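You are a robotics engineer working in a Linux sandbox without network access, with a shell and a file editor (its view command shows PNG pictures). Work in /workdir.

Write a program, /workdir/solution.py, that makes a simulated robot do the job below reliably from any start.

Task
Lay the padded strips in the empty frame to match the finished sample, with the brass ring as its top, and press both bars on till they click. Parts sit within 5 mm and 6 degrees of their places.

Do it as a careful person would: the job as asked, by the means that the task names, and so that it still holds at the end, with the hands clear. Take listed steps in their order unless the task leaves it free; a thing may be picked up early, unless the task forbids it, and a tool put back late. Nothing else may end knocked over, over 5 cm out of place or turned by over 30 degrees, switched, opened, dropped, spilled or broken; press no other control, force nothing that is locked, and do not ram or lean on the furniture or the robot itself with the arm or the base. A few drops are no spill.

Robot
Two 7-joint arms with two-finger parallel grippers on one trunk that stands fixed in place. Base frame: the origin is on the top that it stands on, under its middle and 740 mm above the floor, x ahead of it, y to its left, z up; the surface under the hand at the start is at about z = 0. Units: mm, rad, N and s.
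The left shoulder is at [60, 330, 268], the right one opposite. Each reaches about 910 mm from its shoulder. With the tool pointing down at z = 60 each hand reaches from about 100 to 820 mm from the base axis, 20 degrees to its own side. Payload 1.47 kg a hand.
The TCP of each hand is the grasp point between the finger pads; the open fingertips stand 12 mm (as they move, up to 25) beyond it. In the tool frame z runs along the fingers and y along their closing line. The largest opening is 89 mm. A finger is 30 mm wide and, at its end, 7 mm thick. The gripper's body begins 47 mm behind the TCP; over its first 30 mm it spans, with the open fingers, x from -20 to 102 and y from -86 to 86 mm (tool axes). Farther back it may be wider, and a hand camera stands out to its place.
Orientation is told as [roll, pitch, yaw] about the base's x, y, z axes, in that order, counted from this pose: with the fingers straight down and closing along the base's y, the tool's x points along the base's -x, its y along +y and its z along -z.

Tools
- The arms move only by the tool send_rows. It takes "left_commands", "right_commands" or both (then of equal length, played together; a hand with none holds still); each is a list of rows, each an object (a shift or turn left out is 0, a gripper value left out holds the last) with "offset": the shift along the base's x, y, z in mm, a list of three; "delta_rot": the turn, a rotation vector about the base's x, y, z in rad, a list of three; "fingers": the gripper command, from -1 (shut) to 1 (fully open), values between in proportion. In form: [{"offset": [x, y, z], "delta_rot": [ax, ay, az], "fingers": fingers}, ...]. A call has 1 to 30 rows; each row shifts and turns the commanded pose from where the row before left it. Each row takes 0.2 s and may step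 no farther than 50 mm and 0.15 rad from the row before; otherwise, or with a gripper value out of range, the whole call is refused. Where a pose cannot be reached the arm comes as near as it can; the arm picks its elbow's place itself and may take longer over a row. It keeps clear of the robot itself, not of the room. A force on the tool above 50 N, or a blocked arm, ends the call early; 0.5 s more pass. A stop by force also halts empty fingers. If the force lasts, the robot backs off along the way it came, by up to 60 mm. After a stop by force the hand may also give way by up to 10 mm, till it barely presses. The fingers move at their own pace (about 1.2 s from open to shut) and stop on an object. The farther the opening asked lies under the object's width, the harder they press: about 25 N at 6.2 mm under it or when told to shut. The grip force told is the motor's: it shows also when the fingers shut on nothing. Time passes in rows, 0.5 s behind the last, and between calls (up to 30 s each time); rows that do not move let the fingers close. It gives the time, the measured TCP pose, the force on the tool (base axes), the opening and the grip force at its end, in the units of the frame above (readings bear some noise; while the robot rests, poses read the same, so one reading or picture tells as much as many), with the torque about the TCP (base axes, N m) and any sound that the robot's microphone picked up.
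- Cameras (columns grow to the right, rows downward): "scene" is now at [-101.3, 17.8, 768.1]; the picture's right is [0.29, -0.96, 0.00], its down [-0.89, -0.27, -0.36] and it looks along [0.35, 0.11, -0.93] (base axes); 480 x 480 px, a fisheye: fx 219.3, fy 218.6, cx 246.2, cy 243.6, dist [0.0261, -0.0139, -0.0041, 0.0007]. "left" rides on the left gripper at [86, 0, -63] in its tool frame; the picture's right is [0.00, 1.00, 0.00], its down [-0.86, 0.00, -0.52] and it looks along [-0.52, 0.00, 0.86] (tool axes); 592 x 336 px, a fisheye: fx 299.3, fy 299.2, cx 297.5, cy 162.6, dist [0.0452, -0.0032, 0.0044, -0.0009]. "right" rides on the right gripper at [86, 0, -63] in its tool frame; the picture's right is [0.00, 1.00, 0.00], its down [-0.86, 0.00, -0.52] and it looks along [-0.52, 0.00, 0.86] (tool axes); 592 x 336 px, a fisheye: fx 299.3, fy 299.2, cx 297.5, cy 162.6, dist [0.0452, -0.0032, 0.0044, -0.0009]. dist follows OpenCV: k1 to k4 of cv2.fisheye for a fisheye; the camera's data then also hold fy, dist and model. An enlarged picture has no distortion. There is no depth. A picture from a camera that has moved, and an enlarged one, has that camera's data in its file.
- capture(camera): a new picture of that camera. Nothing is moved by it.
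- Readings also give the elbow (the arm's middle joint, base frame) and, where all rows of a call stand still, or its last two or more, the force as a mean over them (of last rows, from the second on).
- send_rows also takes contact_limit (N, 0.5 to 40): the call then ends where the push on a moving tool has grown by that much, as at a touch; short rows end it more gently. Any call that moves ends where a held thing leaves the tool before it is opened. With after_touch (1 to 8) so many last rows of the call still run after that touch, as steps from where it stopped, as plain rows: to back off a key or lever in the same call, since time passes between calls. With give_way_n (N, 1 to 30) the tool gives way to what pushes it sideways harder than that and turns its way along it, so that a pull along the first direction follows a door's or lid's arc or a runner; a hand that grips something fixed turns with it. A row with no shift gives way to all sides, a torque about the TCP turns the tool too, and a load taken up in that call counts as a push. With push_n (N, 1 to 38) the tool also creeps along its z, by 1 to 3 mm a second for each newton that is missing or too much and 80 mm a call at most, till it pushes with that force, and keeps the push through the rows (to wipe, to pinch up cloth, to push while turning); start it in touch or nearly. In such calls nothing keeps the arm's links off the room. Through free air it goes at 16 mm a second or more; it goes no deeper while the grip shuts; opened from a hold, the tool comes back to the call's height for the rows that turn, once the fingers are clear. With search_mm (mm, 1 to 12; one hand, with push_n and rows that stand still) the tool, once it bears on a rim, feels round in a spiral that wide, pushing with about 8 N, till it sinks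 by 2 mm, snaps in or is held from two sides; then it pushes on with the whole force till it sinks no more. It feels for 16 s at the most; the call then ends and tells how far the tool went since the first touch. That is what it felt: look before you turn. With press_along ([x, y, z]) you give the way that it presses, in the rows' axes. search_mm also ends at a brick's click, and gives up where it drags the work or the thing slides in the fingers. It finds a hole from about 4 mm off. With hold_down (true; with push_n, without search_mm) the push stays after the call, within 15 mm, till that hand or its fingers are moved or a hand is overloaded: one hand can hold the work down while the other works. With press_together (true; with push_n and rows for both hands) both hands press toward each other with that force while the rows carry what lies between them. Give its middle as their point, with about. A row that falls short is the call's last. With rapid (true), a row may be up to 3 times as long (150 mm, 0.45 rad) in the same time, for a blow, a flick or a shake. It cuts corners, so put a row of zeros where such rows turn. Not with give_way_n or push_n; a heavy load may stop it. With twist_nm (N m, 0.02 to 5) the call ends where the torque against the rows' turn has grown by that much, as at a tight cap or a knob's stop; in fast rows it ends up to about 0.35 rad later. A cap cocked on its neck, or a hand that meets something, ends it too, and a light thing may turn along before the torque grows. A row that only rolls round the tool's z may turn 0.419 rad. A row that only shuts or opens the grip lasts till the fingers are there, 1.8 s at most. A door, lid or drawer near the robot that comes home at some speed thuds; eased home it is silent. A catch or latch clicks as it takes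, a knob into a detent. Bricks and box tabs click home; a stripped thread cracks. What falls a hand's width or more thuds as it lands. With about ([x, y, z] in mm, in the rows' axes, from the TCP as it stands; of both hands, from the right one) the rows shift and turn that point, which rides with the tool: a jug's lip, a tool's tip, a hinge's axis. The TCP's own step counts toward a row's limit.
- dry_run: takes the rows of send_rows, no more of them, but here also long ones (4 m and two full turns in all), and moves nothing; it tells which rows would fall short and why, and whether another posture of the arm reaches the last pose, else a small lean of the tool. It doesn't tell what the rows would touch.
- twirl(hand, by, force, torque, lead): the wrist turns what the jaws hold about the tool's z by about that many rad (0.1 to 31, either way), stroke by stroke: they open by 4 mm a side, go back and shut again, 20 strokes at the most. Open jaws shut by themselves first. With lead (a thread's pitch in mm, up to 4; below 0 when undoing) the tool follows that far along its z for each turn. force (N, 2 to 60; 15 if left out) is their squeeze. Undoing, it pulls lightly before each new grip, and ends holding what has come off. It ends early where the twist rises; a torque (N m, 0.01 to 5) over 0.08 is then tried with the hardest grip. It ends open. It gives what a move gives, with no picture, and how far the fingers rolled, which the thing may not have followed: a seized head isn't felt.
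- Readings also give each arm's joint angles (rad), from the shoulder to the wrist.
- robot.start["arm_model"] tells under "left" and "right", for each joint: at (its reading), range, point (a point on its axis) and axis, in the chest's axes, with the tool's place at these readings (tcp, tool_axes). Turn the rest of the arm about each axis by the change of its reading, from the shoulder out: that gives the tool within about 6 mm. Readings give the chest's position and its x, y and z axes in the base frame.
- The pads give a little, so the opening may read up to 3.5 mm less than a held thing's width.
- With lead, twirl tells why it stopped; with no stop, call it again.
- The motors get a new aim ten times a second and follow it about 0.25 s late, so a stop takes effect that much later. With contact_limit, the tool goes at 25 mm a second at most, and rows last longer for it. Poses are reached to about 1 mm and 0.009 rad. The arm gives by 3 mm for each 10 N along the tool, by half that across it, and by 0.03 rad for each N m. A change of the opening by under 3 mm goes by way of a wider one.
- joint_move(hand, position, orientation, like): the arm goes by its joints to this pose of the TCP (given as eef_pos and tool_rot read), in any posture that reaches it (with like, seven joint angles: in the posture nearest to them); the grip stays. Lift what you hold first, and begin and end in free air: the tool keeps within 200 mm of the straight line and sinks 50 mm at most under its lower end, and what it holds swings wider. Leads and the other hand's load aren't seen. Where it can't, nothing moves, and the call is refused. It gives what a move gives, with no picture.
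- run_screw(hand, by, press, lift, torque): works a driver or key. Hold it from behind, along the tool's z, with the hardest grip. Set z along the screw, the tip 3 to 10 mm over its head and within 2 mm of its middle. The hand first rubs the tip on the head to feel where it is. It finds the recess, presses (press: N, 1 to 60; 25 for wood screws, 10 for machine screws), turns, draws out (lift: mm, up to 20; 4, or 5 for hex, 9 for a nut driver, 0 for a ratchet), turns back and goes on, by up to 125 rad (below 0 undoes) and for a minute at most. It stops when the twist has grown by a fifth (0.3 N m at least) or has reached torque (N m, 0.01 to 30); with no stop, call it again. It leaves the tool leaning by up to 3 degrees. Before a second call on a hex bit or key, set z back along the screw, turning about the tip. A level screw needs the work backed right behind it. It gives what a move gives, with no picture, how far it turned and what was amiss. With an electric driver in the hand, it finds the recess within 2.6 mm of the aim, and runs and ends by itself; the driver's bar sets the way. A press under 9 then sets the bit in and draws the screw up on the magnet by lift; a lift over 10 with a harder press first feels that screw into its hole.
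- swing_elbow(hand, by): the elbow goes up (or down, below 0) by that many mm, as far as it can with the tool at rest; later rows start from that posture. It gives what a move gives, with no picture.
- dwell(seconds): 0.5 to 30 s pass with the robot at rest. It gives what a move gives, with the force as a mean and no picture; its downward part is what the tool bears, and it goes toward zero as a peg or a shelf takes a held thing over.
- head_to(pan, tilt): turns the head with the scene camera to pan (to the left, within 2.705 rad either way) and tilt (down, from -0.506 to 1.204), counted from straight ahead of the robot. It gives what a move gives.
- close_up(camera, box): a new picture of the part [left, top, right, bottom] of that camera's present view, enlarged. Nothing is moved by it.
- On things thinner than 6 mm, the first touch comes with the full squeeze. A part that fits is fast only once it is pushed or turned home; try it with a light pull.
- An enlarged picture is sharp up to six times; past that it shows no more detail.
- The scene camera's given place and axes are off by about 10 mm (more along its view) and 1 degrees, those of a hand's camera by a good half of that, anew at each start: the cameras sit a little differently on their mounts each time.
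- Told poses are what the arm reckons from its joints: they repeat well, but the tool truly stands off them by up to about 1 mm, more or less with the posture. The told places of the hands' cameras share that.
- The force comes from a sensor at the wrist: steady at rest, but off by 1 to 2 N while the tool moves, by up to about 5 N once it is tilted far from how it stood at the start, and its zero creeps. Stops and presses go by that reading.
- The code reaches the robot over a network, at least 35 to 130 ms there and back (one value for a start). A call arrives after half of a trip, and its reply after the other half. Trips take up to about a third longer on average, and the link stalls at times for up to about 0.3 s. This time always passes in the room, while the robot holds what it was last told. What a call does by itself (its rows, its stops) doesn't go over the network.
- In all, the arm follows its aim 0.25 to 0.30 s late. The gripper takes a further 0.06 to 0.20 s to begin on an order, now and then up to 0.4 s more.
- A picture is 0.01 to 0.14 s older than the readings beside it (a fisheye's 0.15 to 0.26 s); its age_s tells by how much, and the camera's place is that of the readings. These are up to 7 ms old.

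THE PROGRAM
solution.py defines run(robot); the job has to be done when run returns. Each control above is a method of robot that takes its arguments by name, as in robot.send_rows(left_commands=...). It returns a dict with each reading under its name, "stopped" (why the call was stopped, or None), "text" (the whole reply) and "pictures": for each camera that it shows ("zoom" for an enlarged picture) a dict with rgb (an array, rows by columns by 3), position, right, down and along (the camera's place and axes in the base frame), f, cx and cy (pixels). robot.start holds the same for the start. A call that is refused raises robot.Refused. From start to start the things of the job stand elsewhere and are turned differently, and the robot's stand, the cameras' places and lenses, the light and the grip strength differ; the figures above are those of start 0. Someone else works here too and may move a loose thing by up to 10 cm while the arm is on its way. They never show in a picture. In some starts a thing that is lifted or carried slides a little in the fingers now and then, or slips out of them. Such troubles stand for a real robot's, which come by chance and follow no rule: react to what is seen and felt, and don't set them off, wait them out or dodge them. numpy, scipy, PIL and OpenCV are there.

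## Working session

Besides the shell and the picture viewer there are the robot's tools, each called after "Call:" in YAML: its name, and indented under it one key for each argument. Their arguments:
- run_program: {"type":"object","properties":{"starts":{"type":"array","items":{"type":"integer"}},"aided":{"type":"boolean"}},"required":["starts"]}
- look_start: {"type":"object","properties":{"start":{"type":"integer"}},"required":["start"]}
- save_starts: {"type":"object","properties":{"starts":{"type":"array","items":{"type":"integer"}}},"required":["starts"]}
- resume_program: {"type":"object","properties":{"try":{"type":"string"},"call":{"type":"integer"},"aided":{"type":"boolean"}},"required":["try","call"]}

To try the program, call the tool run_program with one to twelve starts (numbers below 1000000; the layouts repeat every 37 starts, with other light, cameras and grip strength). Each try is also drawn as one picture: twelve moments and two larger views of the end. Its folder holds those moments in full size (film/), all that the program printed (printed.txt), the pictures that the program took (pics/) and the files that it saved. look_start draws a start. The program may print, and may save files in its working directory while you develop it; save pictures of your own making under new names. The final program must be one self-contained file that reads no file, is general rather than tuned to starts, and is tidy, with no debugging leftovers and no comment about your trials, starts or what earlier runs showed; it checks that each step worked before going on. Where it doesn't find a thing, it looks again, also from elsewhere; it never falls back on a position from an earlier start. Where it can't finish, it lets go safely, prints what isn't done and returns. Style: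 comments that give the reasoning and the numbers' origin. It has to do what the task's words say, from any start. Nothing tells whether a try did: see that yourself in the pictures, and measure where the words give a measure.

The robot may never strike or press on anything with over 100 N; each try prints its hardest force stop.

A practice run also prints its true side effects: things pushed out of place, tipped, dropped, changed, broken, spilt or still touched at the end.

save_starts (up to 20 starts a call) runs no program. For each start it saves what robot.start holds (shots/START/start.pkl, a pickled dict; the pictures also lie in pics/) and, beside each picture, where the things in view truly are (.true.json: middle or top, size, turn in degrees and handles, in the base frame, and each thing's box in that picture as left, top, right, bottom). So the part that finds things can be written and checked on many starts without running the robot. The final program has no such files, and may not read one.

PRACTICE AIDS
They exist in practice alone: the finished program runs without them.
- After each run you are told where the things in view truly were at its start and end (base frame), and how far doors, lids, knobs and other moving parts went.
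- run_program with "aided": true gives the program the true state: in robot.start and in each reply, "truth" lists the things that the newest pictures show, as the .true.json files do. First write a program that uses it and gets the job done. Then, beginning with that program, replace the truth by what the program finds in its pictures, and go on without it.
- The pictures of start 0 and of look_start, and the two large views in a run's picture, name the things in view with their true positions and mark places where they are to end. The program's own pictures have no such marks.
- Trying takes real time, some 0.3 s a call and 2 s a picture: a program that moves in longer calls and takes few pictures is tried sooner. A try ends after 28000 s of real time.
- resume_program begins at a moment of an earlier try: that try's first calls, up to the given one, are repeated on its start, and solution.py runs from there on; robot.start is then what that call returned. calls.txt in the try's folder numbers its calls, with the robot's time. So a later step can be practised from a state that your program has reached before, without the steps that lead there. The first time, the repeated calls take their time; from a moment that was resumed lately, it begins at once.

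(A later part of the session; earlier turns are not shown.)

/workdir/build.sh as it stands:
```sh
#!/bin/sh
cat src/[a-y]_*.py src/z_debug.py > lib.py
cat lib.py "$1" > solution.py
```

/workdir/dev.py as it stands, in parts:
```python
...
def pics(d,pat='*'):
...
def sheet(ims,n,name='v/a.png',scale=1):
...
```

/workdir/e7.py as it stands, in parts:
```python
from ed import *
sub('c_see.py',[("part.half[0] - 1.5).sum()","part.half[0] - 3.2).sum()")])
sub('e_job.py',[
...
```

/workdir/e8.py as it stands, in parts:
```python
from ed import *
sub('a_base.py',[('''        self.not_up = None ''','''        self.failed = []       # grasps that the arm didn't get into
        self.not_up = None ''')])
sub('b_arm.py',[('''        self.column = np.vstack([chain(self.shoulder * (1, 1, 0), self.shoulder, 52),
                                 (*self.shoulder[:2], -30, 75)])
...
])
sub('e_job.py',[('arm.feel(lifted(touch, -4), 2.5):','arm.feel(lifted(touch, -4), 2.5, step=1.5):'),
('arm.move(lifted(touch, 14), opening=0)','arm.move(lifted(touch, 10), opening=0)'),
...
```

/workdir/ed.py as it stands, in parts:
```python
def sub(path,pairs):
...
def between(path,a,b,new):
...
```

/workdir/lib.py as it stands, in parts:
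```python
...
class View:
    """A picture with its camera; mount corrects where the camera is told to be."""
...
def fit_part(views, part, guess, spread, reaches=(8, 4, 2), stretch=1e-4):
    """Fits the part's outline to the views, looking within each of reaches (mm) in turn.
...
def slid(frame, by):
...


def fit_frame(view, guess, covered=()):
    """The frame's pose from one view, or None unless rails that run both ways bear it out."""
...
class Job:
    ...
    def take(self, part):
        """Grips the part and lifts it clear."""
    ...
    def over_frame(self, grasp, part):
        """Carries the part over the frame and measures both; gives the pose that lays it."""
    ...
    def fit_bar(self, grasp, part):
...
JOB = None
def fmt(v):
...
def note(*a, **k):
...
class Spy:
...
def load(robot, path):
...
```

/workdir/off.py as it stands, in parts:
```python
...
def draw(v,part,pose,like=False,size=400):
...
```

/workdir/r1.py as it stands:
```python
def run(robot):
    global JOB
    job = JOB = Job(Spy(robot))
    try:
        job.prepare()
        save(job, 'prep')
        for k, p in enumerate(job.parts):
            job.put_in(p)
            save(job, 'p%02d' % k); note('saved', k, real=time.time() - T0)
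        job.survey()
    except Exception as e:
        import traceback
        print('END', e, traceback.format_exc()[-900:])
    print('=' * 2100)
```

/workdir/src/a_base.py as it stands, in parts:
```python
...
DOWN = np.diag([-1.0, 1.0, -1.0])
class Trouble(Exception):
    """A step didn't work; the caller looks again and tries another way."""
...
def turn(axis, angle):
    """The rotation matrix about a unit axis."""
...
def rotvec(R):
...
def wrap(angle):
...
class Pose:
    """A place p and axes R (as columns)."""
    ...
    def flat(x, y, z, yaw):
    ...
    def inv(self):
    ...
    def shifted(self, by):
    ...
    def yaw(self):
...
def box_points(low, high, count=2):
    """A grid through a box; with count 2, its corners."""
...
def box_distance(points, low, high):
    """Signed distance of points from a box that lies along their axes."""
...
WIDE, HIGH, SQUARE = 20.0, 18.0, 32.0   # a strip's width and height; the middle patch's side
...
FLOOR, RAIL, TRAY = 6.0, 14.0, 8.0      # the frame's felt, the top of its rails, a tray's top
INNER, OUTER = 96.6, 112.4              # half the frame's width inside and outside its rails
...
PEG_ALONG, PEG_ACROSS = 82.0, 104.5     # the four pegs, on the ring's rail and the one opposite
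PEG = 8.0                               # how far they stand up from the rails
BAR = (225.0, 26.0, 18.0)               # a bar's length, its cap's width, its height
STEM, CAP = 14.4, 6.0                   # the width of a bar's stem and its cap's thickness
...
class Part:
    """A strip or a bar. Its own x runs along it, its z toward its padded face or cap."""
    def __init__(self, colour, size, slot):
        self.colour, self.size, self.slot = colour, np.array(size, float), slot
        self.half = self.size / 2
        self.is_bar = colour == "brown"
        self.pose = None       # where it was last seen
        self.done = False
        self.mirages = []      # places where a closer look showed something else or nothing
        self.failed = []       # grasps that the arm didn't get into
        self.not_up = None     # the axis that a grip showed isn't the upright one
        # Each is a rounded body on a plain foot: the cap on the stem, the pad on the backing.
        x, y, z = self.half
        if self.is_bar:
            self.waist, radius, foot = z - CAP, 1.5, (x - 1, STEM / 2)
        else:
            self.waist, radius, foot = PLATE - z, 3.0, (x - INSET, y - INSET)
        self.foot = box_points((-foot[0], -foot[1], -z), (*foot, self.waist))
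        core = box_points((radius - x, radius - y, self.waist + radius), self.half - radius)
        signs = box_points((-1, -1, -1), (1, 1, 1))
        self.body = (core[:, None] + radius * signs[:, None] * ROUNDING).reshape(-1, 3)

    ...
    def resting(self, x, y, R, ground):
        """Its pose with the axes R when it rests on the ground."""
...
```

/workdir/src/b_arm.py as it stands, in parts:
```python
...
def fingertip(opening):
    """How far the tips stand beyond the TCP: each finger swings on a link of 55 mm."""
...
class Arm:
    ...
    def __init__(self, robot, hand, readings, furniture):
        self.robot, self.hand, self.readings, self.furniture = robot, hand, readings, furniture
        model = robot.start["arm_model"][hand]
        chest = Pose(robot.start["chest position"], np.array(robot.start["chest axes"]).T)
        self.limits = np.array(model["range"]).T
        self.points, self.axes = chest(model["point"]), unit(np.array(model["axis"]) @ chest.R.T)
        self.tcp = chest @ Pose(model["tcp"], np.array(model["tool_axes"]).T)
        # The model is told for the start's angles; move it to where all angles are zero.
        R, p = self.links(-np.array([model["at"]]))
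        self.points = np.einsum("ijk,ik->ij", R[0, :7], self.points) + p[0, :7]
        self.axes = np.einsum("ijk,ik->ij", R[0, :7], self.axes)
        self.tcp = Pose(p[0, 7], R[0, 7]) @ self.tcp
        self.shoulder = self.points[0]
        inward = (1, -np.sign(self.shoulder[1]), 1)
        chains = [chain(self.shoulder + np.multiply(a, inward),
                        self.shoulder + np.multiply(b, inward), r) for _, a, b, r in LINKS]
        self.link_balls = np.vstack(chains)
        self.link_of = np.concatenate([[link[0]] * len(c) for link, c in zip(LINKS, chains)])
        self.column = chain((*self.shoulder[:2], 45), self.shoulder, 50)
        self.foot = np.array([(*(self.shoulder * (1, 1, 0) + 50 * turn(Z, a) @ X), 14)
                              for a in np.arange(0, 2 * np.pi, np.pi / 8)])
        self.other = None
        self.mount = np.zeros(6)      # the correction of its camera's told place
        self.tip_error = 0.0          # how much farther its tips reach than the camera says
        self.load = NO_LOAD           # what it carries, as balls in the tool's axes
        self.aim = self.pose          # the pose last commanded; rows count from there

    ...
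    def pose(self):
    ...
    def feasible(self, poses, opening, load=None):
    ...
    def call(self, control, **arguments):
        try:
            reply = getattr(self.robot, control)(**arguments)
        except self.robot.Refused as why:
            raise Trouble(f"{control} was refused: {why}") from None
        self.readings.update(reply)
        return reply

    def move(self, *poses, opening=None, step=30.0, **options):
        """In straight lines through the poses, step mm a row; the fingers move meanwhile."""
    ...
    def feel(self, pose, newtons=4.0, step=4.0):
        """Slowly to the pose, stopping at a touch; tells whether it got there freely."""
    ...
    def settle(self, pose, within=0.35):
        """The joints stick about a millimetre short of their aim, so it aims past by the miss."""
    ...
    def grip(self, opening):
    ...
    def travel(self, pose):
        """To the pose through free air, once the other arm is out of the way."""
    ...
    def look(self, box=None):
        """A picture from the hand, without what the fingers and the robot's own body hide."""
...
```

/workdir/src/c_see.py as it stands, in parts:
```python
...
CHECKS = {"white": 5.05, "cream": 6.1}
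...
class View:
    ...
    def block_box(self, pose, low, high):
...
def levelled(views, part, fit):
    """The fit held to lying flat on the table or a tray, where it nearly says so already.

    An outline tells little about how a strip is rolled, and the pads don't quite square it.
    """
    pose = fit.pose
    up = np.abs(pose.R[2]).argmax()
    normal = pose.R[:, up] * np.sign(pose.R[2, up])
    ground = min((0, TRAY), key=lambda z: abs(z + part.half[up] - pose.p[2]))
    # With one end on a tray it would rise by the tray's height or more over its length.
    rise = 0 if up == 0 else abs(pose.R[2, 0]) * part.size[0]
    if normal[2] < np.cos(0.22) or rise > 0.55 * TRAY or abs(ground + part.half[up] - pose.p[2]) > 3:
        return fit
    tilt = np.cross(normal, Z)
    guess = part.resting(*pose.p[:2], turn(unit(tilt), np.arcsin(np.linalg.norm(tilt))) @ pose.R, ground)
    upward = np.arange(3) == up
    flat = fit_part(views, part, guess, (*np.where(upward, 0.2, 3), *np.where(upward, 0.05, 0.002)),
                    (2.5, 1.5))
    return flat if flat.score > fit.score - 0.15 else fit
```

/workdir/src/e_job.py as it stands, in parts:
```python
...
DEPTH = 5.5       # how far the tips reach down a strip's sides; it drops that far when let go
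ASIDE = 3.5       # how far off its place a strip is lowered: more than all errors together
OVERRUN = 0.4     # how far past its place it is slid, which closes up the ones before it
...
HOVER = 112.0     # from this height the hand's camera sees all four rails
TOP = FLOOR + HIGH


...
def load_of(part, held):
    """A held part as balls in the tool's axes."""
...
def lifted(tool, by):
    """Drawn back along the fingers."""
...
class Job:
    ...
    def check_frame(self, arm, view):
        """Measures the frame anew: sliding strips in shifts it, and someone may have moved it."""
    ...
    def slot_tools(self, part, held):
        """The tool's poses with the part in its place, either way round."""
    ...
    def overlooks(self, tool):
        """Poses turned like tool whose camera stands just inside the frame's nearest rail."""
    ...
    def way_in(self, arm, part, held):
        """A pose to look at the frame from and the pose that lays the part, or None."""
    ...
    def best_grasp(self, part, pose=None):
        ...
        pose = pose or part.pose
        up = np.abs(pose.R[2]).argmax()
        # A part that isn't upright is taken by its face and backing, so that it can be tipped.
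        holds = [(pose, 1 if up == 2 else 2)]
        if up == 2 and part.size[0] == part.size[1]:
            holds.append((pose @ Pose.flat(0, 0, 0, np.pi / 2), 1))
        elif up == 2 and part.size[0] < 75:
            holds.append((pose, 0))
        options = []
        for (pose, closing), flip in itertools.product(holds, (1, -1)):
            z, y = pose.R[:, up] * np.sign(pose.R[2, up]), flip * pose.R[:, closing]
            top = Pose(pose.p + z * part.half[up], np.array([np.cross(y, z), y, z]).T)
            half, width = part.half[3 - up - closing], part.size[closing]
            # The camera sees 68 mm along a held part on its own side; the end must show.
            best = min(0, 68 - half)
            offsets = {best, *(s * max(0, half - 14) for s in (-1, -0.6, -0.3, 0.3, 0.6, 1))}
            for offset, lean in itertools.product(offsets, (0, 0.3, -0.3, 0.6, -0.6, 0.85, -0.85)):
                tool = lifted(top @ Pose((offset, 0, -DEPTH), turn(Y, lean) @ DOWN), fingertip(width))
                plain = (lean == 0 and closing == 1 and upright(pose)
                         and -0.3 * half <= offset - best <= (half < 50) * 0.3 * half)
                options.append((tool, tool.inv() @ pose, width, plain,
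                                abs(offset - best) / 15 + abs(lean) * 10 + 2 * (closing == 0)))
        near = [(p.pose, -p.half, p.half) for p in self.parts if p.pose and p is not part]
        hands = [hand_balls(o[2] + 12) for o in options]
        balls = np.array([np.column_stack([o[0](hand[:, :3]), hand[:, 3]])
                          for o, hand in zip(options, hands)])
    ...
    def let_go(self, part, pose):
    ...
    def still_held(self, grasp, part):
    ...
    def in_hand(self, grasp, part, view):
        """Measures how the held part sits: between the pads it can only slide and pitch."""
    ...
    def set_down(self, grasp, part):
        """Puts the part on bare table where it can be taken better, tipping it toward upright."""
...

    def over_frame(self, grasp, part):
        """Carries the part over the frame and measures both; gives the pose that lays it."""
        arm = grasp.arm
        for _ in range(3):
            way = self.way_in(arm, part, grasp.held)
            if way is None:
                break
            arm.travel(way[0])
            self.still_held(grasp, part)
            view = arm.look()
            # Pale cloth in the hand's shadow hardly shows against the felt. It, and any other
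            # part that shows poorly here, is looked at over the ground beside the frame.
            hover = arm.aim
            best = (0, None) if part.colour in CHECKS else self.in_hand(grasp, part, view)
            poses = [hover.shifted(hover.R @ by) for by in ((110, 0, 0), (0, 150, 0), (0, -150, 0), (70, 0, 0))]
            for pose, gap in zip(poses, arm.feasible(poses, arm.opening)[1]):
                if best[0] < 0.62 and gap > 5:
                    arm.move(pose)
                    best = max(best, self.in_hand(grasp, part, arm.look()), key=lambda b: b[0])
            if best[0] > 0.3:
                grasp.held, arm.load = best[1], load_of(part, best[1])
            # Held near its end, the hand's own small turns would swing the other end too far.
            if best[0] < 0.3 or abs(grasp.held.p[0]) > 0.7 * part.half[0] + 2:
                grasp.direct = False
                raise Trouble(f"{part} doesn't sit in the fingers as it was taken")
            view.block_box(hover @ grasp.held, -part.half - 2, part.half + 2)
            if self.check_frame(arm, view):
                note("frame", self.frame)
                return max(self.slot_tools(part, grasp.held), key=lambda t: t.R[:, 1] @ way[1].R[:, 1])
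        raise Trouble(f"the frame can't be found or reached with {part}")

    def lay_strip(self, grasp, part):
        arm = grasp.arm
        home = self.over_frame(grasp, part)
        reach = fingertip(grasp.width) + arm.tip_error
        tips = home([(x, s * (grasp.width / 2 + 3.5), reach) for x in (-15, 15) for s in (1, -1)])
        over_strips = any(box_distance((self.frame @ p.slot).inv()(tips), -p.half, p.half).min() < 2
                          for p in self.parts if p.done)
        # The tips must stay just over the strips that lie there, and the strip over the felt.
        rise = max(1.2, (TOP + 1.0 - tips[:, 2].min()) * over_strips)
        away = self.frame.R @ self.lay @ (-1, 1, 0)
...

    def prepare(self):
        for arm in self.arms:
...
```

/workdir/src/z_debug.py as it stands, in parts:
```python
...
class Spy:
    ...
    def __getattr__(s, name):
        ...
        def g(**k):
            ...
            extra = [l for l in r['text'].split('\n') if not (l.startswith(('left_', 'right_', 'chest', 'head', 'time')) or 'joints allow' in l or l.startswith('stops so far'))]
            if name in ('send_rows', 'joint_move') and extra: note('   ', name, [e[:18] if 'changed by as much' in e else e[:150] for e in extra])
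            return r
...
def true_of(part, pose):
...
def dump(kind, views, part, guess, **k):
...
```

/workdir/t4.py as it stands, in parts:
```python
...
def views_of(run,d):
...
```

View /workdir/runs/021_start1/film.png

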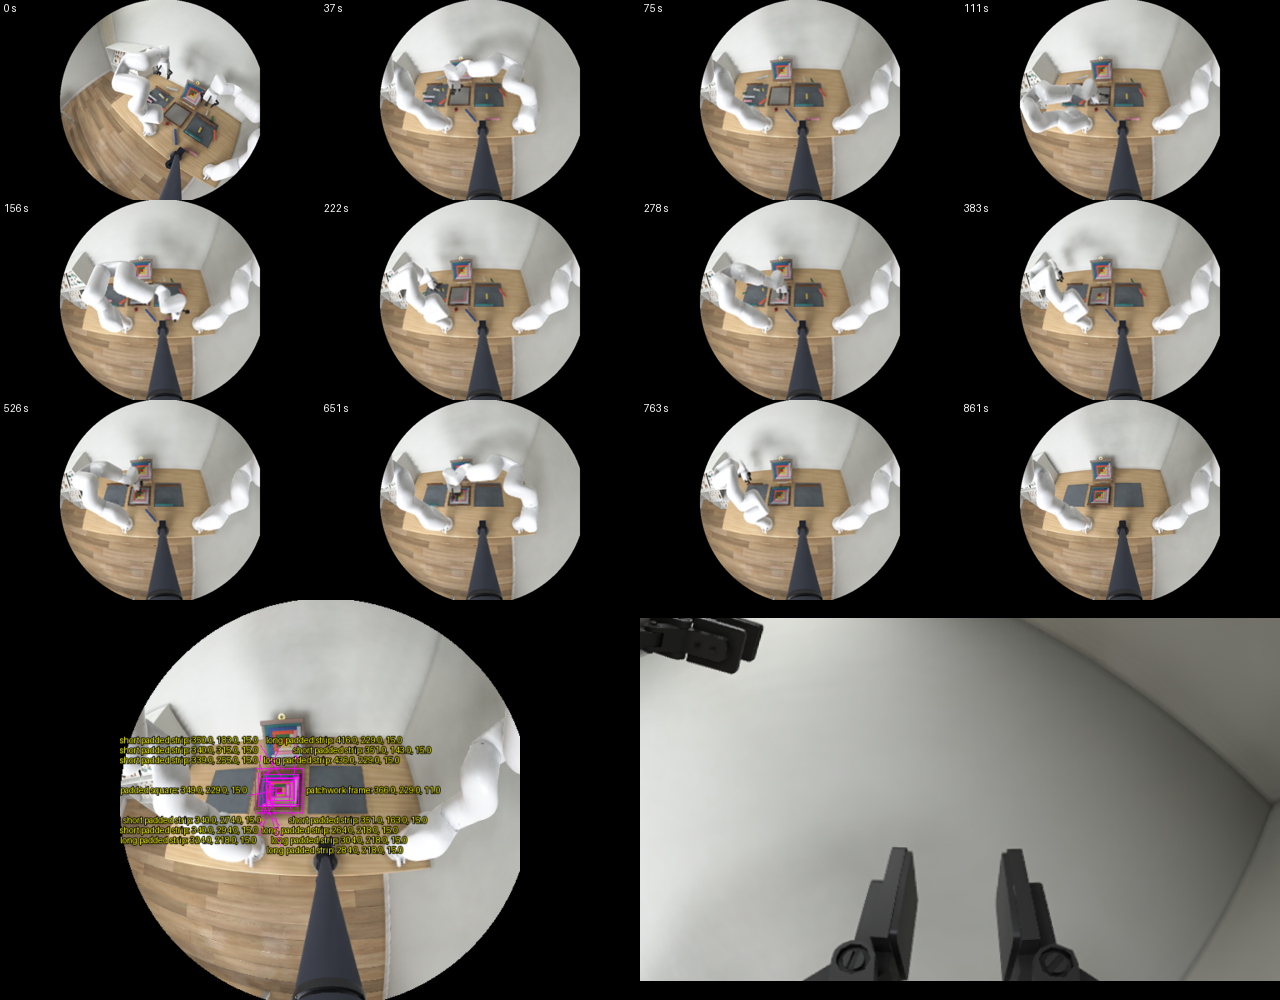

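```bash
cd /workdir && ls runs/021_start1/pics | tail -8; ls runs/021_start1/*hand.pkl; python - <<'E'
import cv2,glob,numpy as np
fs=sorted(glob.glob('runs/021_start1/pics/*.png'))
a=cv2.imread(fs[-3]); print(a.shape,fs[-3])
h=a.shape[0]
a=cv2.resize(a[int(h*.18):int(h*.7),int(h*.55):],None,fx=2.4,fy=2.4,interpolation=cv2.INTER_CUBIC)
cv2.imwrite('v/b.png',a)
E
cat > t11.py <<'E'
from t4 import *
ims=[]
for f in sys.argv[1:]:
    run=os.path.dirname(f); d=pickle.load(open(f,'rb')); V=views_of(run,d)
    for v in V:
        im=v.rgb.copy(); im[v.clear==0]=im[v.clear==0]*0.7+(70,0,0); ims.append(im.clip(0,255).astype(np.uint8))
sheet(ims,2)
E
python t11.py runs/021_start1/d537_hand.pkl runs/021_start1/d571_hand.pkl runs/021_start1/d600_hand.pkl runs/021_start1/d634_hand.pkl
```

```text
695_left.json
695_left.png
715_zoom.json
715_zoom.png
716_zoom.json
716_zoom.png
717_zoom.json
717_zoom.png
runs/021_start1/d459_hand.pkl
runs/021_start1/d484_hand.pkl
runs/021_start1/d505_hand.pkl
runs/021_start1/d537_hand.pkl
runs/021_start1/d571_hand.pkl
runs/021_start1/d600_hand.pkl
runs/021_start1/d634_hand.pkl
(480, 480, 3) runs/021_start1/pics/715_zoom.png
```

View /workdir/v/b.png

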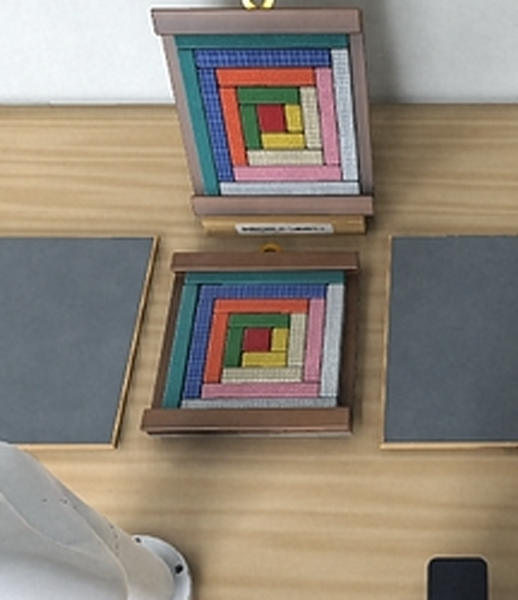

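```bash
cd /workdir && cat > t16.py <<'E'
from t4 import *
import json
def views_res(run,d):
    out=[]
    files=sorted(glob.glob(run+'/pics/*.json'))
    for n,p,R,clear in d['views']:
        best=min(files,key=lambda f:np.linalg.norm(np.array(json.load(open(f))['position'])-p)+0.01*abs(int(os.path.basename(f)[:3])-d.get('call',0)))
        c=pics(run,os.path.basename(best)[:-5])[0]
        v=View(c); v.pose=Pose(p,R); v.clear=np.unpackbits(clear)[:v.clear.size].reshape(v.clear.shape).astype(np.float32); v.file=best; out.append(v)
    return out
if __name__=='__main__':
    ims=[]
    for f in sys.argv[1:]:
        run=os.path.dirname(f); d=pickle.load(open(f,'rb')); d['call']=int(os.path.basename(f)[1:4])+50; V=views_res(run,d)
        for v in V:
            print(v.file)
            im=v.rgb.copy(); im[v.clear==0]=im[v.clear==0]*0.7+(70,0,0); ims.append(im.clip(0,255).astype(np.uint8))
    sheet(ims,2)
E
python t16.py runs/021_start1/d537_hand.pkl runs/021_start1/d571_hand.pkl runs/021_start1/d600_hand.pkl runs/021_start1/d634_hand.pkl
```

```text
runs/021_start1/pics/589_left.json
runs/021_start1/pics/624_left.json
runs/021_start1/pics/654_left.json
runs/021_start1/pics/689_left.json
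```

View /workdir/v/a.png

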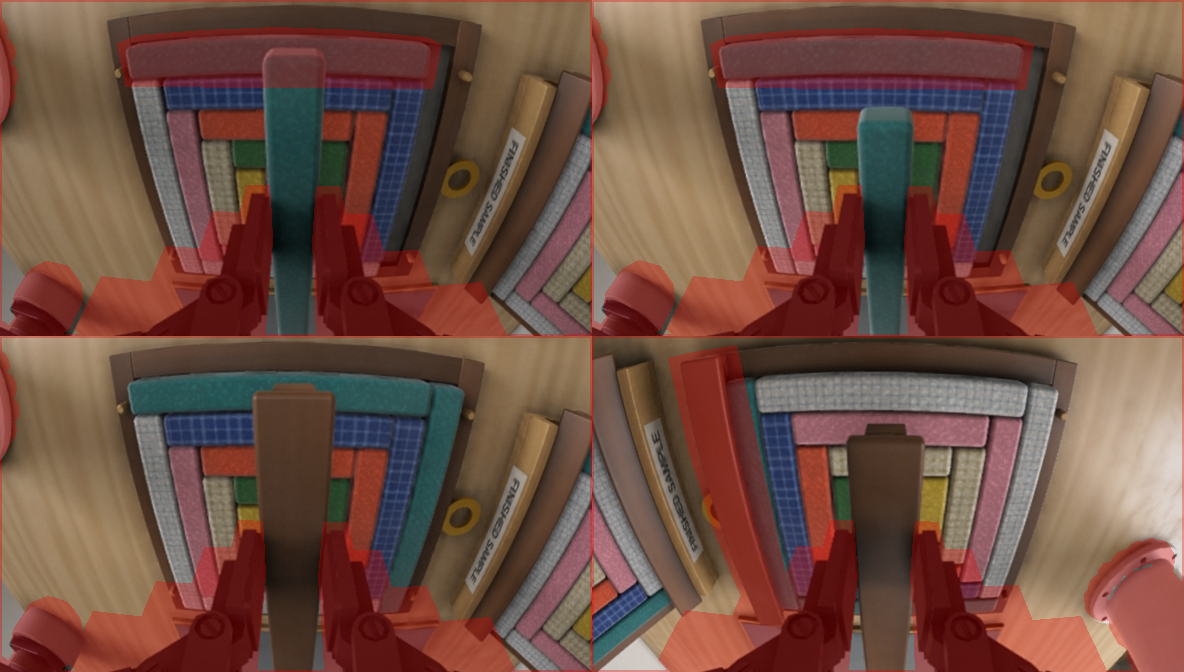

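```bash
cd /workdir && wc -l runs/021_start1/calls.txt; sed -n 585,589p runs/021_start1/calls.txt; cat > r3.py <<'E'

def run(robot):
    global JOB
    job = JOB = load(Spy(robot), '/workdir/runs/021_start1/p16.pkl')
    try:
        for part in job.parts[17:][::-1]:
            job.take(part); grasp = job.holding; arm = grasp.arm
            home = job.over_frame(grasp, part)
            mid = job.frame @ part.slot
            arm.move(home.shifted(Z * 50), home.shifted(Z * 12))
            for dx, dy, a in [(0, 0, 0), (1, 0, 0), (2, 0, 0), (3, 0, 0), (-1, 0, 0), (-2, 0, 0), (-3, 0, 0), (0, 1, 0), (0, 2, 0), (0, -1, 0), (0, -2, 0), (0, 0, 0.012), (0, 0, -0.012), (0, 0, 0.024), (0, 0, -0.024), (0, 0, 0)]:
                h = mid @ Pose.flat(dx, dy, 0, a) @ mid.inv() @ home
                above = h.shifted(Z * 11)
                arm.move(above); arm.settle(above, 0.25)
                err = mid.inv() @ arm.pose @ grasp.held
                f0 = arm.force
                arm.feel(arm.aim.shifted(Z * -8), 6, step=1.5)
                e2 = mid.inv() @ arm.pose @ grasp.held
                note("try", dx, dy, a, err.p, yaw=1000 * wrap(2 * err.yaw) / 2, high=arm.pose.p[2] - home.p[2], at=e2.p, force=arm.force - f0)
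                arm.move(arm.aim.shifted(Z * (home.p[2] + 12 - arm.pose.p[2])), step=4)
            job.fit_bar(grasp, part)
    except Exception as e:
        import traceback
        print('END', e, traceback.format_exc()[-900:])
    print('\n' * 3000)
E
./build.sh r3.py
```

```text
661 runs/021_start1/calls.txt
585 752.8 s send_rows
586 755.3 s send_rows
587 756.3 s send_rows
588 759.1 s joint_move
589 760.2 s dwell
```

Call:
resume_program:
  try: "021_start1"
  call: 587
  aided: true

```text
start 1: the program ran to its end; ended at 924 s after 145 calls; force stops 0; side effects: patch bar0 is still touched; picture: runs/022_start1/film.png
truly, at the start (base frame, mm): patchwork frame middle [366.0, 230.0, 11.0], turned -90.0 degrees; long padded strip middle [245.0, 552.0, 17.0], turned -90.0 degrees; short padded strip middle [425.0, 422.0, 17.0], turned -163.0 degrees; short padded strip middle [293.0, 582.0, 17.0], turned -90.0 degrees; short padded strip middle [281.0, 398.0, 17.0], turned -47.0 degrees; long padded strip middle [343.0, 587.0, 17.0], turned -93.0 degrees; short padded strip middle [389.0, 663.0, 17.0], turned -77.0 degrees; short padded strip middle [138.0, 459.0, 9.0], turned 76.0 degrees; long padded strip middle [429.0, 503.0, 17.0], turned -105.0 degrees; short padded strip middle [611.0, 482.0, 9.0], turned 109.0 degrees; padded square middle [199.0, 245.0, 9.0], turned 116.0 degrees; short padded strip middle [245.0, -18.0, 17.0], turned -90.0 degrees; long padded strip middle [337.0, -44.0, 17.0], turned -176.0 degrees; long padded strip middle [144.0, 107.0, 9.0], turned 40.0 degrees; short padded strip middle [572.0, -21.0, 9.0], turned -174.0 degrees; long padded strip middle [113.0, -87.0, 9.0], turned 90.0 degrees
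truly, at the end (base frame, mm): patchwork frame middle [365.0, 229.0, 11.0], turned -89.0 degrees; long padded strip middle [436.0, 230.0, 15.0], turned -89.0 degrees; short padded strip middle [350.0, 162.0, 15.0], turned -179.0 degrees; short padded strip middle [339.0, 274.0, 15.0], turned -179.0 degrees; long padded strip middle [264.0, 217.0, 15.0], turned 91.0 degrees; short padded strip middle [339.0, 255.0, 15.0], turned -179.0 degrees; short padded strip middle [339.0, 294.0, 15.0], turned 0.0 degrees; long padded strip middle [303.0, 218.0, 15.0], turned -89.0 degrees; short padded strip middle [351.0, 142.0, 15.0], turned 1.0 degrees; padded square middle [349.0, 229.0, 15.0], turned 91.0 degrees; short padded strip middle [339.0, 314.0, 15.0], turned 0.0 degrees; long padded strip middle [323.0, 217.0, 15.0], turned -89.0 degrees; long padded strip middle [415.0, 229.0, 15.0], turned 91.0 degrees; short padded strip middle [350.0, 182.0, 15.0], turned -179.0 degrees; long padded strip middle [284.0, 217.0, 15.0], turned 91.0 degrees; long padded strip middle [395.0, 229.0, 15.0], turned -90.0 degrees
```

```bash
cd /workdir && grep -v "^$" runs/022_start1/printed.txt | grep -v "locate\|peek\|stopped in" | cut -c1-220
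```

```text
 763 #593 fit a bar <463.6 -59.9 17.4|0.000 0.002 1.580> o=0.89 e=[1 1] f=1.00 truth=[349.0, 143.0, 15.0],0.0,0
 771 #599 grip left <462.8 -0.7 46.2|-0.005 -0.005 -1.557> want=[463.1 -0.8 46.4] width=25.80 direct=True
 778 #603 in hand <-59.1 0.0 29.1|0.000 0.000 3.142> <-58.4 0.5 29.5|-0.000 -0.000 3.133> sure=0.91
 778 #603 frame <349.4 229.0 0.0|0.000 0.000 -1.552>
 785 #609 try 0 0 0 [-0.5 -0.6 11.3] yaw=5.90 high=3.68 at=[-0.2 -0.2 4] force=[0.5 0.7 0.4]
 791 #615 try 1 0 0 [0.4 0.4 11.1] yaw=-5.10 high=2.48 at=[-0.1 -0.4 2.6] force=[0.2 1.3 -0.1]
 797 #621 try 2 0 0 [1.2 0.1 11] yaw=-5.10 high=7.08 at=[1.7 0.8 7.4] force=[0.2 0 0.9]
 803 #627 try 3 0 0 [3.7 -0.1 11.2] yaw=3.90 high=7.08 at=[3.7 0.3 7.3] force=[0 -0.1 0.7]
 809 #633 try -1 0 0 [-0.8 0.1 11.5] yaw=3.90 high=3.88 at=[-0.6 -0.2 3.7] force=[0.2 0.2 0.3]
 816 #639 try -2 0 0 [-2.2 0.1 10.3] yaw=-5.10 high=7.18 at=[-2.1 0.4 7.3] force=[-0.6 0.1 2.1]
 821 #645 try -3 0 0 [-3.2 -0.8 10.3] yaw=-3.10 high=7.38 at=[-2.7 -0.1 7.4] force=[-0.2 0.4 1.3]
 828 #651 try 0 1 0 [-0.5 0.3 11.7] yaw=4.90 high=7.28 at=[0.1 1.1 7.4] force=[0.2 -0.1 0.1]
 833 #657 try 0 2 0 [-0.2 2.5 10.5] yaw=4.90 high=7.88 at=[0.3 1.8 7.7] force=[-0.2 -0.4 0.5]
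 839 #663 try 0 -1 0 [-0 -0.9 10.2] yaw=-5.10 high=2.98 at=[0.3 -0.5 2.7] force=[0.2 0.1 0.2]
 846 #669 try 0 -2 0 [-0 -2 11.3] yaw=3.90 high=5.98 at=[0.5 -1.6 6.4] force=[1.3 1.2 5]
 852 #675 try 0 0 0.01 [0.4 1.1 10.6] yaw=3.90 high=5.68 at=[0.4 0.2 5.5] force=[-0.7 0.5 1.4]
 858 #681 try 0 0 -0.01 [0.5 -0.2 10.7] yaw=-13.10 high=3.98 at=[0.2 -0.1 4.2] force=[0.4 0.2 1]
 865 #687 try 0 0 0.02 [0.6 0.8 12] yaw=17.90 high=6.38 at=[0.7 -0.4 6.7] force=[-0.8 0.1 1.4]
 870 #693 try 0 0 -0.02 [0.2 -0.1 11.6] yaw=-28.10 high=7.08 at=[0.4 -0.5 7.3] force=[0 0.1 0.7]
 877 #699 try 0 0 0 [0.4 0.2 10.5] yaw=-2.10 high=2.98 at=[-0.2 0.3 3] force=[-0.1 0 -0.1]
 880 #703 in hand <-58.4 0.5 29.5|-0.000 -0.000 3.133> <-58.8 0.9 29.5|-0.000 -0.002 3.133> sure=0.93
 880 #703 frame <349.1 229.1 0.0|0.000 0.000 -1.550>
 882 #704 above <246.0 168.3 63.2|0.002 -0.001 1.585> want=[246.2 168.1 63.4] force=[0.2 0.5 -1.1] turn=[0.001 -0.002 -0.002]
 884 #705 on pegs <246.4 168.0 57.9|0.002 -0.001 1.585> high=5.55 force=[0.3 0.5 -1.3]
 892 #711 press high=-1.50 force=[0.1 0.7 -0.2]
 893 #712 press high=-1.50 force=[0.1 0.6 0.2]
 895 #713 press high=-1.50 force=[0.2 1 0.2]
 896 #714 press high=-1.50 force=[0.4 0.3 -0.4]
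 903 #717 press high=-1.30 force=[0.7 0.1 -0.2]
 904 #718 press high=-1.40 force=[-0.2 0.3 0.2]
 905 #719 press high=-1.30 force=[0.4 0.2 -0.1]
 906 #720 press high=-1.40 force=[-0.1 0.3 0.6]
 915 #728 fit a bar <504.8 559.4 18.2|-0.088 -0.001 1.522> o=0.94 e=[1 1] f=1.00 truth=[505.0, 559.0, 17.0],87.0,0
 922 #731 grip left <501.1 515.5 50.3|-0.089 -0.000 1.525> want=[500.1 515 47.1] width=0.00 direct=True
END the fingers shut to 0.0 mm on a bar Traceback (most recent call last):
  File "solution.py", line 1918, in run
    job.take(part); grasp = job.holding; arm = grasp.arm
    ~~~~~~~~^^^^^^
  File "solution.py", line 1528, in take
    raise Trouble(f"the fingers shut to {gripped:.1f} mm on {part}")
<run_path>.Trouble: the fingers shut to 0.0 mm on a bar
```

```bash
cd /workdir && cat > t17.py <<'E'
from t16 import *
ims=[]
for f in sys.argv[1:]:
    run=os.path.dirname(f); d=pickle.load(open(f,'rb')); d['call']=int(os.path.basename(f)[1:4])+30; V=views_res(run,d)
    part=Part(d['colour'],d['size'],None); g=Pose(*d['guess']); print(fmt(g),[v.file for v in V])
    fit=fit_part(V,part,g,(6,4,5,0.15,0.12,0.1),(5,3,1.5))
    print(fmt(fit.pose),fit.outline,fit.faces,fit.ends)
    flat=fit_part(V,part,part.resting(*fit.pose.p[:2],turn(Z,fit.pose.yaw),8 if fit.pose.p[2]>13 else 0),(3,3,.2,.002,.002,.05),(2.5,1.5))
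    print(fmt(flat.pose),flat.outline,flat.faces,flat.ends)
    for F in (fit,flat):
        for v in V: ims+= [draw(v,part,F.pose),draw(v,part,F.pose,True)]
sheet(ims,8)
E
python t17.py runs/022_start1/d728_fit.pkl
```

```text
<509.2 572.8 12.3|-0.022 -0.009 1.527> ['runs/022_start1/pics/784_left.json', 'runs/022_start1/pics/787_left.json']
<504.8 559.4 18.2|-0.088 -0.001 1.522> 0.9384076523326088 1.0 [np.float64(1.0), np.float64(1.0)]
<504.5 559.3 17.9|-0.001 -0.001 1.521> 0.7767807609780375 1.0 [np.float64(1.0), np.float64(1.0)]
```

View /workdir/v/a.png

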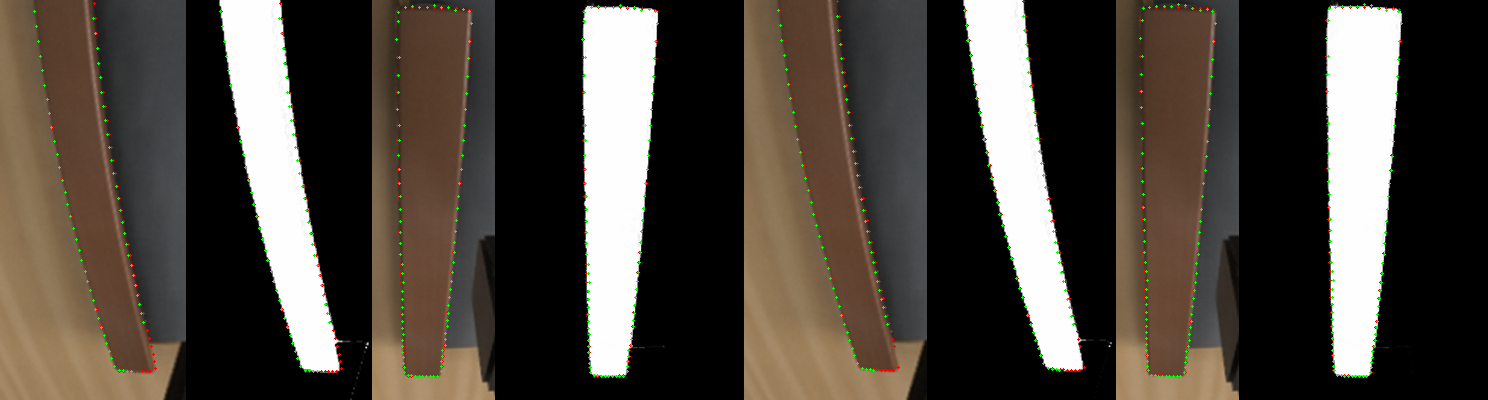

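```bash
cd /workdir && grep -h "heard" runs/022_start1/printed.txt; cat > e9.py <<'E'
from ed import *
sub('a_base.py',[('''        self.not_up = None ''','''        self.misfits = 0       # how often it didn't go into its place
        self.not_up = None ''')])
sub('c_see.py',[('''    return flat if flat.score > fit.score - 0.15 else fit''','''    flat.pose.p[2] = guess.p[2]
    return flat if flat.score > 0.7 * fit.score else fit''')])
sub('b_arm.py',[('''        self.readings.update(reply)
''','''        self.readings.update(reply)
        self.clicks += any(line.startswith("heard") and ("snap" in line or "click" in line)
                           for line in reply["text"].splitlines())
'''),
('''        self.aim = self.pose          # the pose''','''        self.clicks = 0               # how many the microphone has picked up during its moves
        self.aim = self.pose          # the pose''')])
sub('e_job.py',[('''                tool = lifted(top @ Pose((offset, 0, -DEPTH), turn(Y, lean) @ DOWN), fingertip(width))
''','''                tool = lifted(top @ Pose((offset, 0, -depth), turn(Y, lean) @ DOWN), fingertip(width))
'''),
('''        options = []
        for (pose, closing)''','''        # A bar's hard cap must lie wholly between the pads.
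        options, depth = [], CAP + 2 if part.is_bar else DEPTH
        for (pose, closing)''')])
between('e_job.py','    def over_frame(','    def prepare(','''    def over_frame(self, grasp, part):
        """Carries the part over the frame and measures both; gives the pose that lays it."""
        arm = grasp.arm
        for _ in range(3):
            way = self.way_in(arm, part, grasp.held)
            if way is None:
                grasp.direct = False
                break
            arm.travel(way[0])
            self.still_held(grasp, part)
            view, hover = arm.look(), arm.aim
            held = self.check_hold(grasp, part, view)
            if held:
                grasp.held, arm.load = held, load_of(part, held)
            # Held near its end, the hand's own small turns would swing the other end too far.
            if held is None or abs(held.p[0]) > 0.7 * part.half[0] + 2:
                grasp.direct = False
                raise Trouble(f"{part} doesn't sit in the fingers as it was taken")
            view.block_box(hover @ held, -part.half - 2, part.half + 2)
            if self.check_frame(arm, view):
                note("frame", self.frame)
                return max(self.slot_tools(part, held), key=lambda t: t.R[:, 1] @ way[1].R[:, 1])
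        raise Trouble(f"the frame can't be found or reached with {part}")

    def check_hold(self, grasp, part, view):
        """How the part sits in the hand, or None. A slide is believed once two views show it."""
        arm, hover = grasp.arm, grasp.arm.aim
        asides = [hover.shifted(hover.R @ by) for by in
                  ((110, 0, 0), (0, 150, 0), (0, -150, 0), (70, 0, 0), (0, 0, -80))]
        poses = [p for p, gap in zip(asides, arm.feasible(asides, arm.opening)[1]) if gap > 5]
        # Pale cloth in the hand's shadow hardly shows against the felt, so it isn't tried there.
        poses = [None] * (part.colour not in CHECKS) + poses
        seen, best = [grasp.held], (0, None)
        for k, pose in enumerate(poses):
            if pose:
                arm.move(pose)
                view = arm.look()
            sure, held = self.in_hand(grasp, part, view)
            if sure > 0.3:
                if any(abs(held.p[0] - other.p[0]) < 3 for other in seen):
                    best = max(best, (sure, held), key=lambda b: b[0])
                seen.append(held)
            if best[0] > 0.6 - 0.1 * k:
                break
        return best[1]

    def lay_strip(self, grasp, part):
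        arm = grasp.arm
        home = self.over_frame(grasp, part)
        reach = fingertip(grasp.width) + arm.tip_error
        tips = home([(x, s * (grasp.width / 2 + 3.5), reach) for x in (-15, 15) for s in (1, -1)])
        over_strips = any(box_distance((self.frame @ p.slot).inv()(tips), -p.half, p.half).min() < 2
                          for p in self.parts if p.done)
        # The tips must stay just over the strips that lie there, and the strip over the felt.
        rise = max(1.2, (TOP + 1.0 - tips[:, 2].min()) * over_strips)
        away = self.frame.R @ self.lay @ (-1, 1, 0)
        axis = self.frame.R @ part.slot.R[:, 0]
        along = axis * (axis @ away)
        across = away - along
        against_rail = (self.frame.R @ part.slot.p) @ across > INNER - WIDE
        # After a misfit it starts farther off, to sweep home whatever stuck out into its place;
        # but over a rail with pegs there is no more room than 4.5 mm.
        aside = ASIDE * (1, 2.5, 4.5)[part.misfits % 3]
        by_along, by_across = (min(aside, 4.5) * way if against_rail and abs(way @ self.frame.R[:, 1]) > 0.5
                               else aside * way for way in (along, across))
        note("lay", home, rise=rise, tight=against_rail, aside=aside)
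        start = home.shifted(by_along + by_across)
        arm.move(start.shifted(Z * 60), start.shifted(Z * (HIGH + 8)))
        part.misfits += 1
        if against_rail:
            # The gap is hardly wider than the strip. The rail is lower than the strips, so this
            # one is first slid against them over it; then its leading end is dipped, to meet
            # the end rail while the other end still clears the one opposite.
            step = RAIL - FLOOR
            high = self.lower(arm, part, start.shifted(Z * step), max(rise - step, 2.5))
            level = home.shifted(by_along - OVERRUN * across + Z * (step + high))
            arm.move(level, step=2)
            arm.settle(level)
            note("level", arm.pose, want=level.p, force=arm.force)
            middle = Pose((self.frame @ part.slot).p)
            dip = Pose(R=turn(np.cross(along, Z), 4.0 / part.half[0]))
            end = (middle @ dip @ middle.inv() @ home).shifted(
                Z * max(rise + 0.7, step + high - 3) - OVERRUN * away)
            lag = (arm.aim.p - arm.pose.p) * (1, 1, 0)
            self.lower(arm, part, end.shifted(by_along + OVERRUN * along + lag), 0)
        else:
            end = home.shifted(Z * self.lower(arm, part, start, rise) - OVERRUN * away)
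        arm.move(end, step=2)
        arm.settle(end)
        note("end", arm.pose, want=end.p, force=arm.force, turn=rotvec(end.R @ arm.pose.R.T))
        self.still_held(grasp, part)
        arm.grip(grasp.width + 7)
        self.let_go(part, self.frame @ part.slot)
        # A touch on its top tells whether it lies on the felt; a firm one frees it if it's wedged.
        proud = self.press(arm, part.pose(Z * HIGH / 2), 3.0)
        if proud > 1.5:
            proud = self.press(arm, part.pose(Z * HIGH / 2), 12.0)
        self.rise(arm)
        self.inspect_one(arm, part)
        if abs(proud) > 2:
            raise Trouble(f"{part} doesn't lie flat in its place: its top is off by {proud:.1f} mm")
        part.done = True

    def inspect_one(self, arm, part):
        pose = self.overlooks(arm.pose)[0]
        if arm.feasible([pose], arm.opening)[1][0] > 5:
            arm.move(pose)
        view = arm.look()
        frame = fit_frame(view, self.frame)
        if frame is None:
            return note("inspect: no frame")
        dump("laid", [view], part, frame @ part.slot, frame=frame)
        for other in self.parts:
            if other.done:
                view.block_box(frame @ other.slot, -other.half, other.half)
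        fit = fit_part([view], part, frame @ part.slot, (4, 2, 0.05, 0.002, 0.002, 0.02), (6, 3, 1.5))
        note("inspect", (frame @ part.slot).inv() @ fit.pose, o=fit.outline, e=np.array(fit.ends), f=fit.faces, at=fit.pose.p, truth=true_of(part, fit.pose))

    @staticmethod
    def lower(arm, part, floor, height):
        """Lowers the held part to that height over the pose floor; gives the height it's left at."""
        if arm.feel(floor.shifted(Z * height), 3.0):
            return height
        met = arm.pose.p[2] - floor.p[2]
        note("lower", arm.pose, met=met, force=arm.force)
        # Rails and strips stand 8 mm and more over the felt; a touch much lower than that
        # only means that the part hangs low in the fingers.
        if met > 4.5:
            raise Trouble(f"{part} met something {met:.1f} mm too high")
        return max(height, met + 1)

    def press(self, arm, point, newtons):
        """Presses on a point with the shut fingertips; gives how much higher it felt it."""
        R = self.overlooks(arm.pose)[0].R
        touch = Pose(point + Z * (fingertip(0) + arm.tip_error), R)
        above = lifted(touch, 14)
        if np.linalg.norm((arm.pose.p - touch.p)[:2]) > 2 or arm.opening > 2:
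            arm.move(Pose((*arm.aim.p[:2], max(above.p[2], arm.aim.p[2] + 9)), arm.aim.R), above)
            arm.grip(0)
        arm.feel(lifted(touch, -3 - 0.4 * newtons), newtons, step=2.0)
        note("press", newtons, high=arm.pose.p[2] - touch.p[2], force=arm.force)
        return arm.pose.p[2] - touch.p[2]

    @staticmethod
    def rise(arm):
        arm.move(arm.aim.shifted(Z * 8), arm.aim.shifted(Z * 55), opening=32)

    def fit_bar(self, grasp, part):
        arm, clicks = grasp.arm, grasp.arm.clicks
        home = self.over_frame(grasp, part)
        middle = self.frame @ part.slot
        arm.move(home.shifted(Z * 50), home.shifted(Z * (PEG + 5)))
        # The pegs' chamfers catch it from 1.3 mm off. If it comes down on their tops instead,
        # it is tried that much to each side and turned each way, as along, across and yaw.
        for by in [(0, 0, 0), *(s * np.diag([1.4, 1.1, 0.014])[i] for i in (1, 0, 2) for s in (1, -1)),
                   *box_points((-1.6, -1.3, 0), (1.6, 1.3, 0))[::2], (0, 0, 0)]:
            above = (slid(middle, by) @ middle.inv() @ home).shifted(Z * (PEG + 2.5))
            arm.move(arm.aim.shifted(Z * (above.p[2] - arm.aim.p[2])), above)
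            arm.settle(above)
            arm.feel(arm.aim.shifted(Z * -PEG), 8.0, step=1.5)
            note("on pegs", np.array(by), high=arm.pose.p[2] - home.p[2], force=arm.force)
            if arm.pose.p[2] - home.p[2] < PEG - 3:
                break
        self.still_held(grasp, part)
        # Free of the fingers, it centres itself on the pegs as it is pressed.
        arm.grip(grasp.width + 10)
        self.let_go(part, middle)
        for along, newtons in ((0, 10.0), (PEG_ALONG, 25.0), (-PEG_ALONG, 25.0), (0, 25.0)):
            proud = self.press(arm, middle((along, 0, BAR[2] / 2 - SNAP)), newtons)
            part.done = arm.clicks > clicks and abs(proud) < 2
            # Still on top of the pegs, it isn't forced.
            if part.done or abs(proud) > PEG - 2:
                break
        self.rise(arm)
        if not part.done:
            raise Trouble(f"{part} hasn't clicked on; its top is off by {proud:.1f} mm")

    def recover(self, part):
        """After trouble: the hands go up out of the clutter, and a lost part is written off."""
        grasp = self.holding
        if grasp and grasp.arm.opening < grasp.width - 5:
            fell_at = grasp.arm.pose @ grasp.held
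            self.let_go(part, Pose.flat(*fell_at.p[:2], 13, fell_at.yaw))
        for arm in self.arms:
            if arm.pose.p[2] < 95:
                arm.aim = arm.pose
                arm.move(arm.aim.shifted(Z * (100 - arm.aim.p[2])), step=15, contact_limit=20)

    def put_in(self, part):
        """Brings one part to its place, turning it over or handing it on as needed."""
        for _ in range(ATTEMPTS):
            try:
                if self.holding is None:
                    self.take(part)
                if not self.holding.direct:
                    self.set_down(self.holding, part)
                elif part.is_bar:
                    self.fit_bar(self.holding, part)
                else:
                    self.lay_strip(self.holding, part)
            except Trouble as why:
                note("TROUBLE", why)
                self.recover(part)
            if part.done:
                return
        raise Trouble(f"{part} couldn't be put in")

''')
sub('e_job.py',[('''TOP = FLOOR + HIGH
''','''SNAP = 1.5        # how far a bar sinks as it clicks, felt with the fingertips
ATTEMPTS = 9      # for one part; turning it over and handing it on take up to four of them
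TOP = FLOOR + HIGH
''')])
sub('z_debug.py',[("if name in ('send_rows', 'joint_move') and extra: note","extra = [e for e in extra if 'changed by as much' not in e]\n            if name in ('send_rows', 'joint_move') and extra: note")])
E
python e9.py && sed -i "s/print('=' \* 2100)/print('\\\\n' * 3000)/" r1.py && tail -3 r1.py && ./build.sh r1.py && python -c "import lib" && python t9.py 2>&1 | grep -v "\[\] \[\]"
```

```text
 888 #711     send_rows ['heard: snap', 'stopped in row 17 ']
        import traceback
        print('END', e, traceback.format_exc()[-900:])
    print('\n' * 3000)
0 frame [340. 225.] indirect 1 ['lean0.3@260,447'] []
1 frame [350. 230.] indirect 2 ['lean0.3@138,459'] []
2 frame [ 352. -170.] indirect 3 ['lean0.3@60,-513', 'lean0.3@226,-424'] []
3 frame [346. 260.] indirect 3 ['lean0.6@142,486'] []
4 frame [344. 238.] indirect 3 ['lean0.3@193,433'] []
5 frame [357. 224.] indirect 2 ['lean0.6@173,405', 'lean0.3@586,394'] []
6 frame [ 366. -170.] indirect 2 ['lean0.6@179,-396'] []
7 frame [ 339. -279.] indirect 3 ['lean0.3@168,-436', 'lean0.6@142,-258'] []
8 frame [352. 137.] indirect 6 ['lean0.3@89,3', 'lean0.3@153,329'] []
9 frame [ 332. -170.] indirect 3 ['lean0.6@156,-443', 'lean0.3@562,-9', 'lean0.3@248,-437'] []
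10 frame [ 368. -166.] indirect 3 ['lean0.6@44,-452', 'lean0.3@667,5', 'lean0.3@217,-409'] []
11 frame [350. 130.] indirect 3 ['lean0.6@142,408'] []
12 frame [350. 228.] indirect 1 ['lean0.3@174,508'] []
13 frame [ 338. -275.] indirect 2 ['lean0.6@146,-464'] []
14 frame [352. 230.] indirect 2 ['lean0.3@241,437'] []
15 frame [350. 180.] indirect 1 ['lean0.3@155,425'] []
16 frame [352.  80.] indirect 3 ['lean0.6@581,215', 'lean0.6@154,-414', 'lean0.6@169,385'] []
17 frame [ 352. -170.] indirect 2 ['lean0.3@245,-418'] []
18 frame [ 346. -266.] indirect 1 ['NONE orange92@587,-108,-168'] []
19 frame [ 355. -179.] indirect 2 ['lean0.3@195,-461'] []
20 frame [396.  14.] indirect 3 ['lean0.3@208,387'] ['the white piece of 152 mm']
21 frame [ 359. -264.] indirect 2 ['lean0.6@152,-420', 'lean0.3@163,-309'] []
22 frame [ 344. -171.] indirect 2 ['lean0.3@263,-365', 'lean0.3@165,-433'] []
23 frame [354. 245.] indirect 5 ['lean0.6@152,309', 'lean0.6@105,234', 'lean0.3@140,488'] []
24 frame [363. 123.] indirect 2 ['lean0.3@113,461', 'lean0.3@71,225'] []
25 frame [300. 180.] indirect 1 ['lean0.3@72,508'] []
26 frame [352. 130.] indirect 1 ['NONE yellow32@85,418,-55', 'lean0.3@211,471'] []
27 frame [ 363. -276.] indirect 1 ['NONE orange92@592,-116,-165'] []
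28 frame [ 350. -170.] indirect 2 ['lean0.3@582,-18', 'lean0.3@164,-357'] []
29 frame [ 344. -155.] indirect 2 ['NONE red32@559,-33,76', 'lean0.3@235,-411', 'lean0.3@93,-532'] []
30 frame [366. -72.] indirect 1 ['lean0.3@160,-496'] []
31 frame [352. 230.] indirect 2 ['lean0.6@122,438'] []
32 frame [367. 234.] indirect 3 ['lean0.3@56,-187', 'lean0.3@174,476', 'lean0.3@269,400'] []
33 frame [ 358. -166.] indirect 3 ['lean0.3@158,-307', 'lean0.3@264,-419', 'lean0.3@150,-471'] []
35 frame [ 340. -166.] indirect 3 ['lean0.3@152,-453', 'lean0.6@67,-465'] []
36 frame [350. 230.] indirect 3 ['lean0.3@97,52', 'lean0.3@598,392', 'lean0.3@191,425'] []
```

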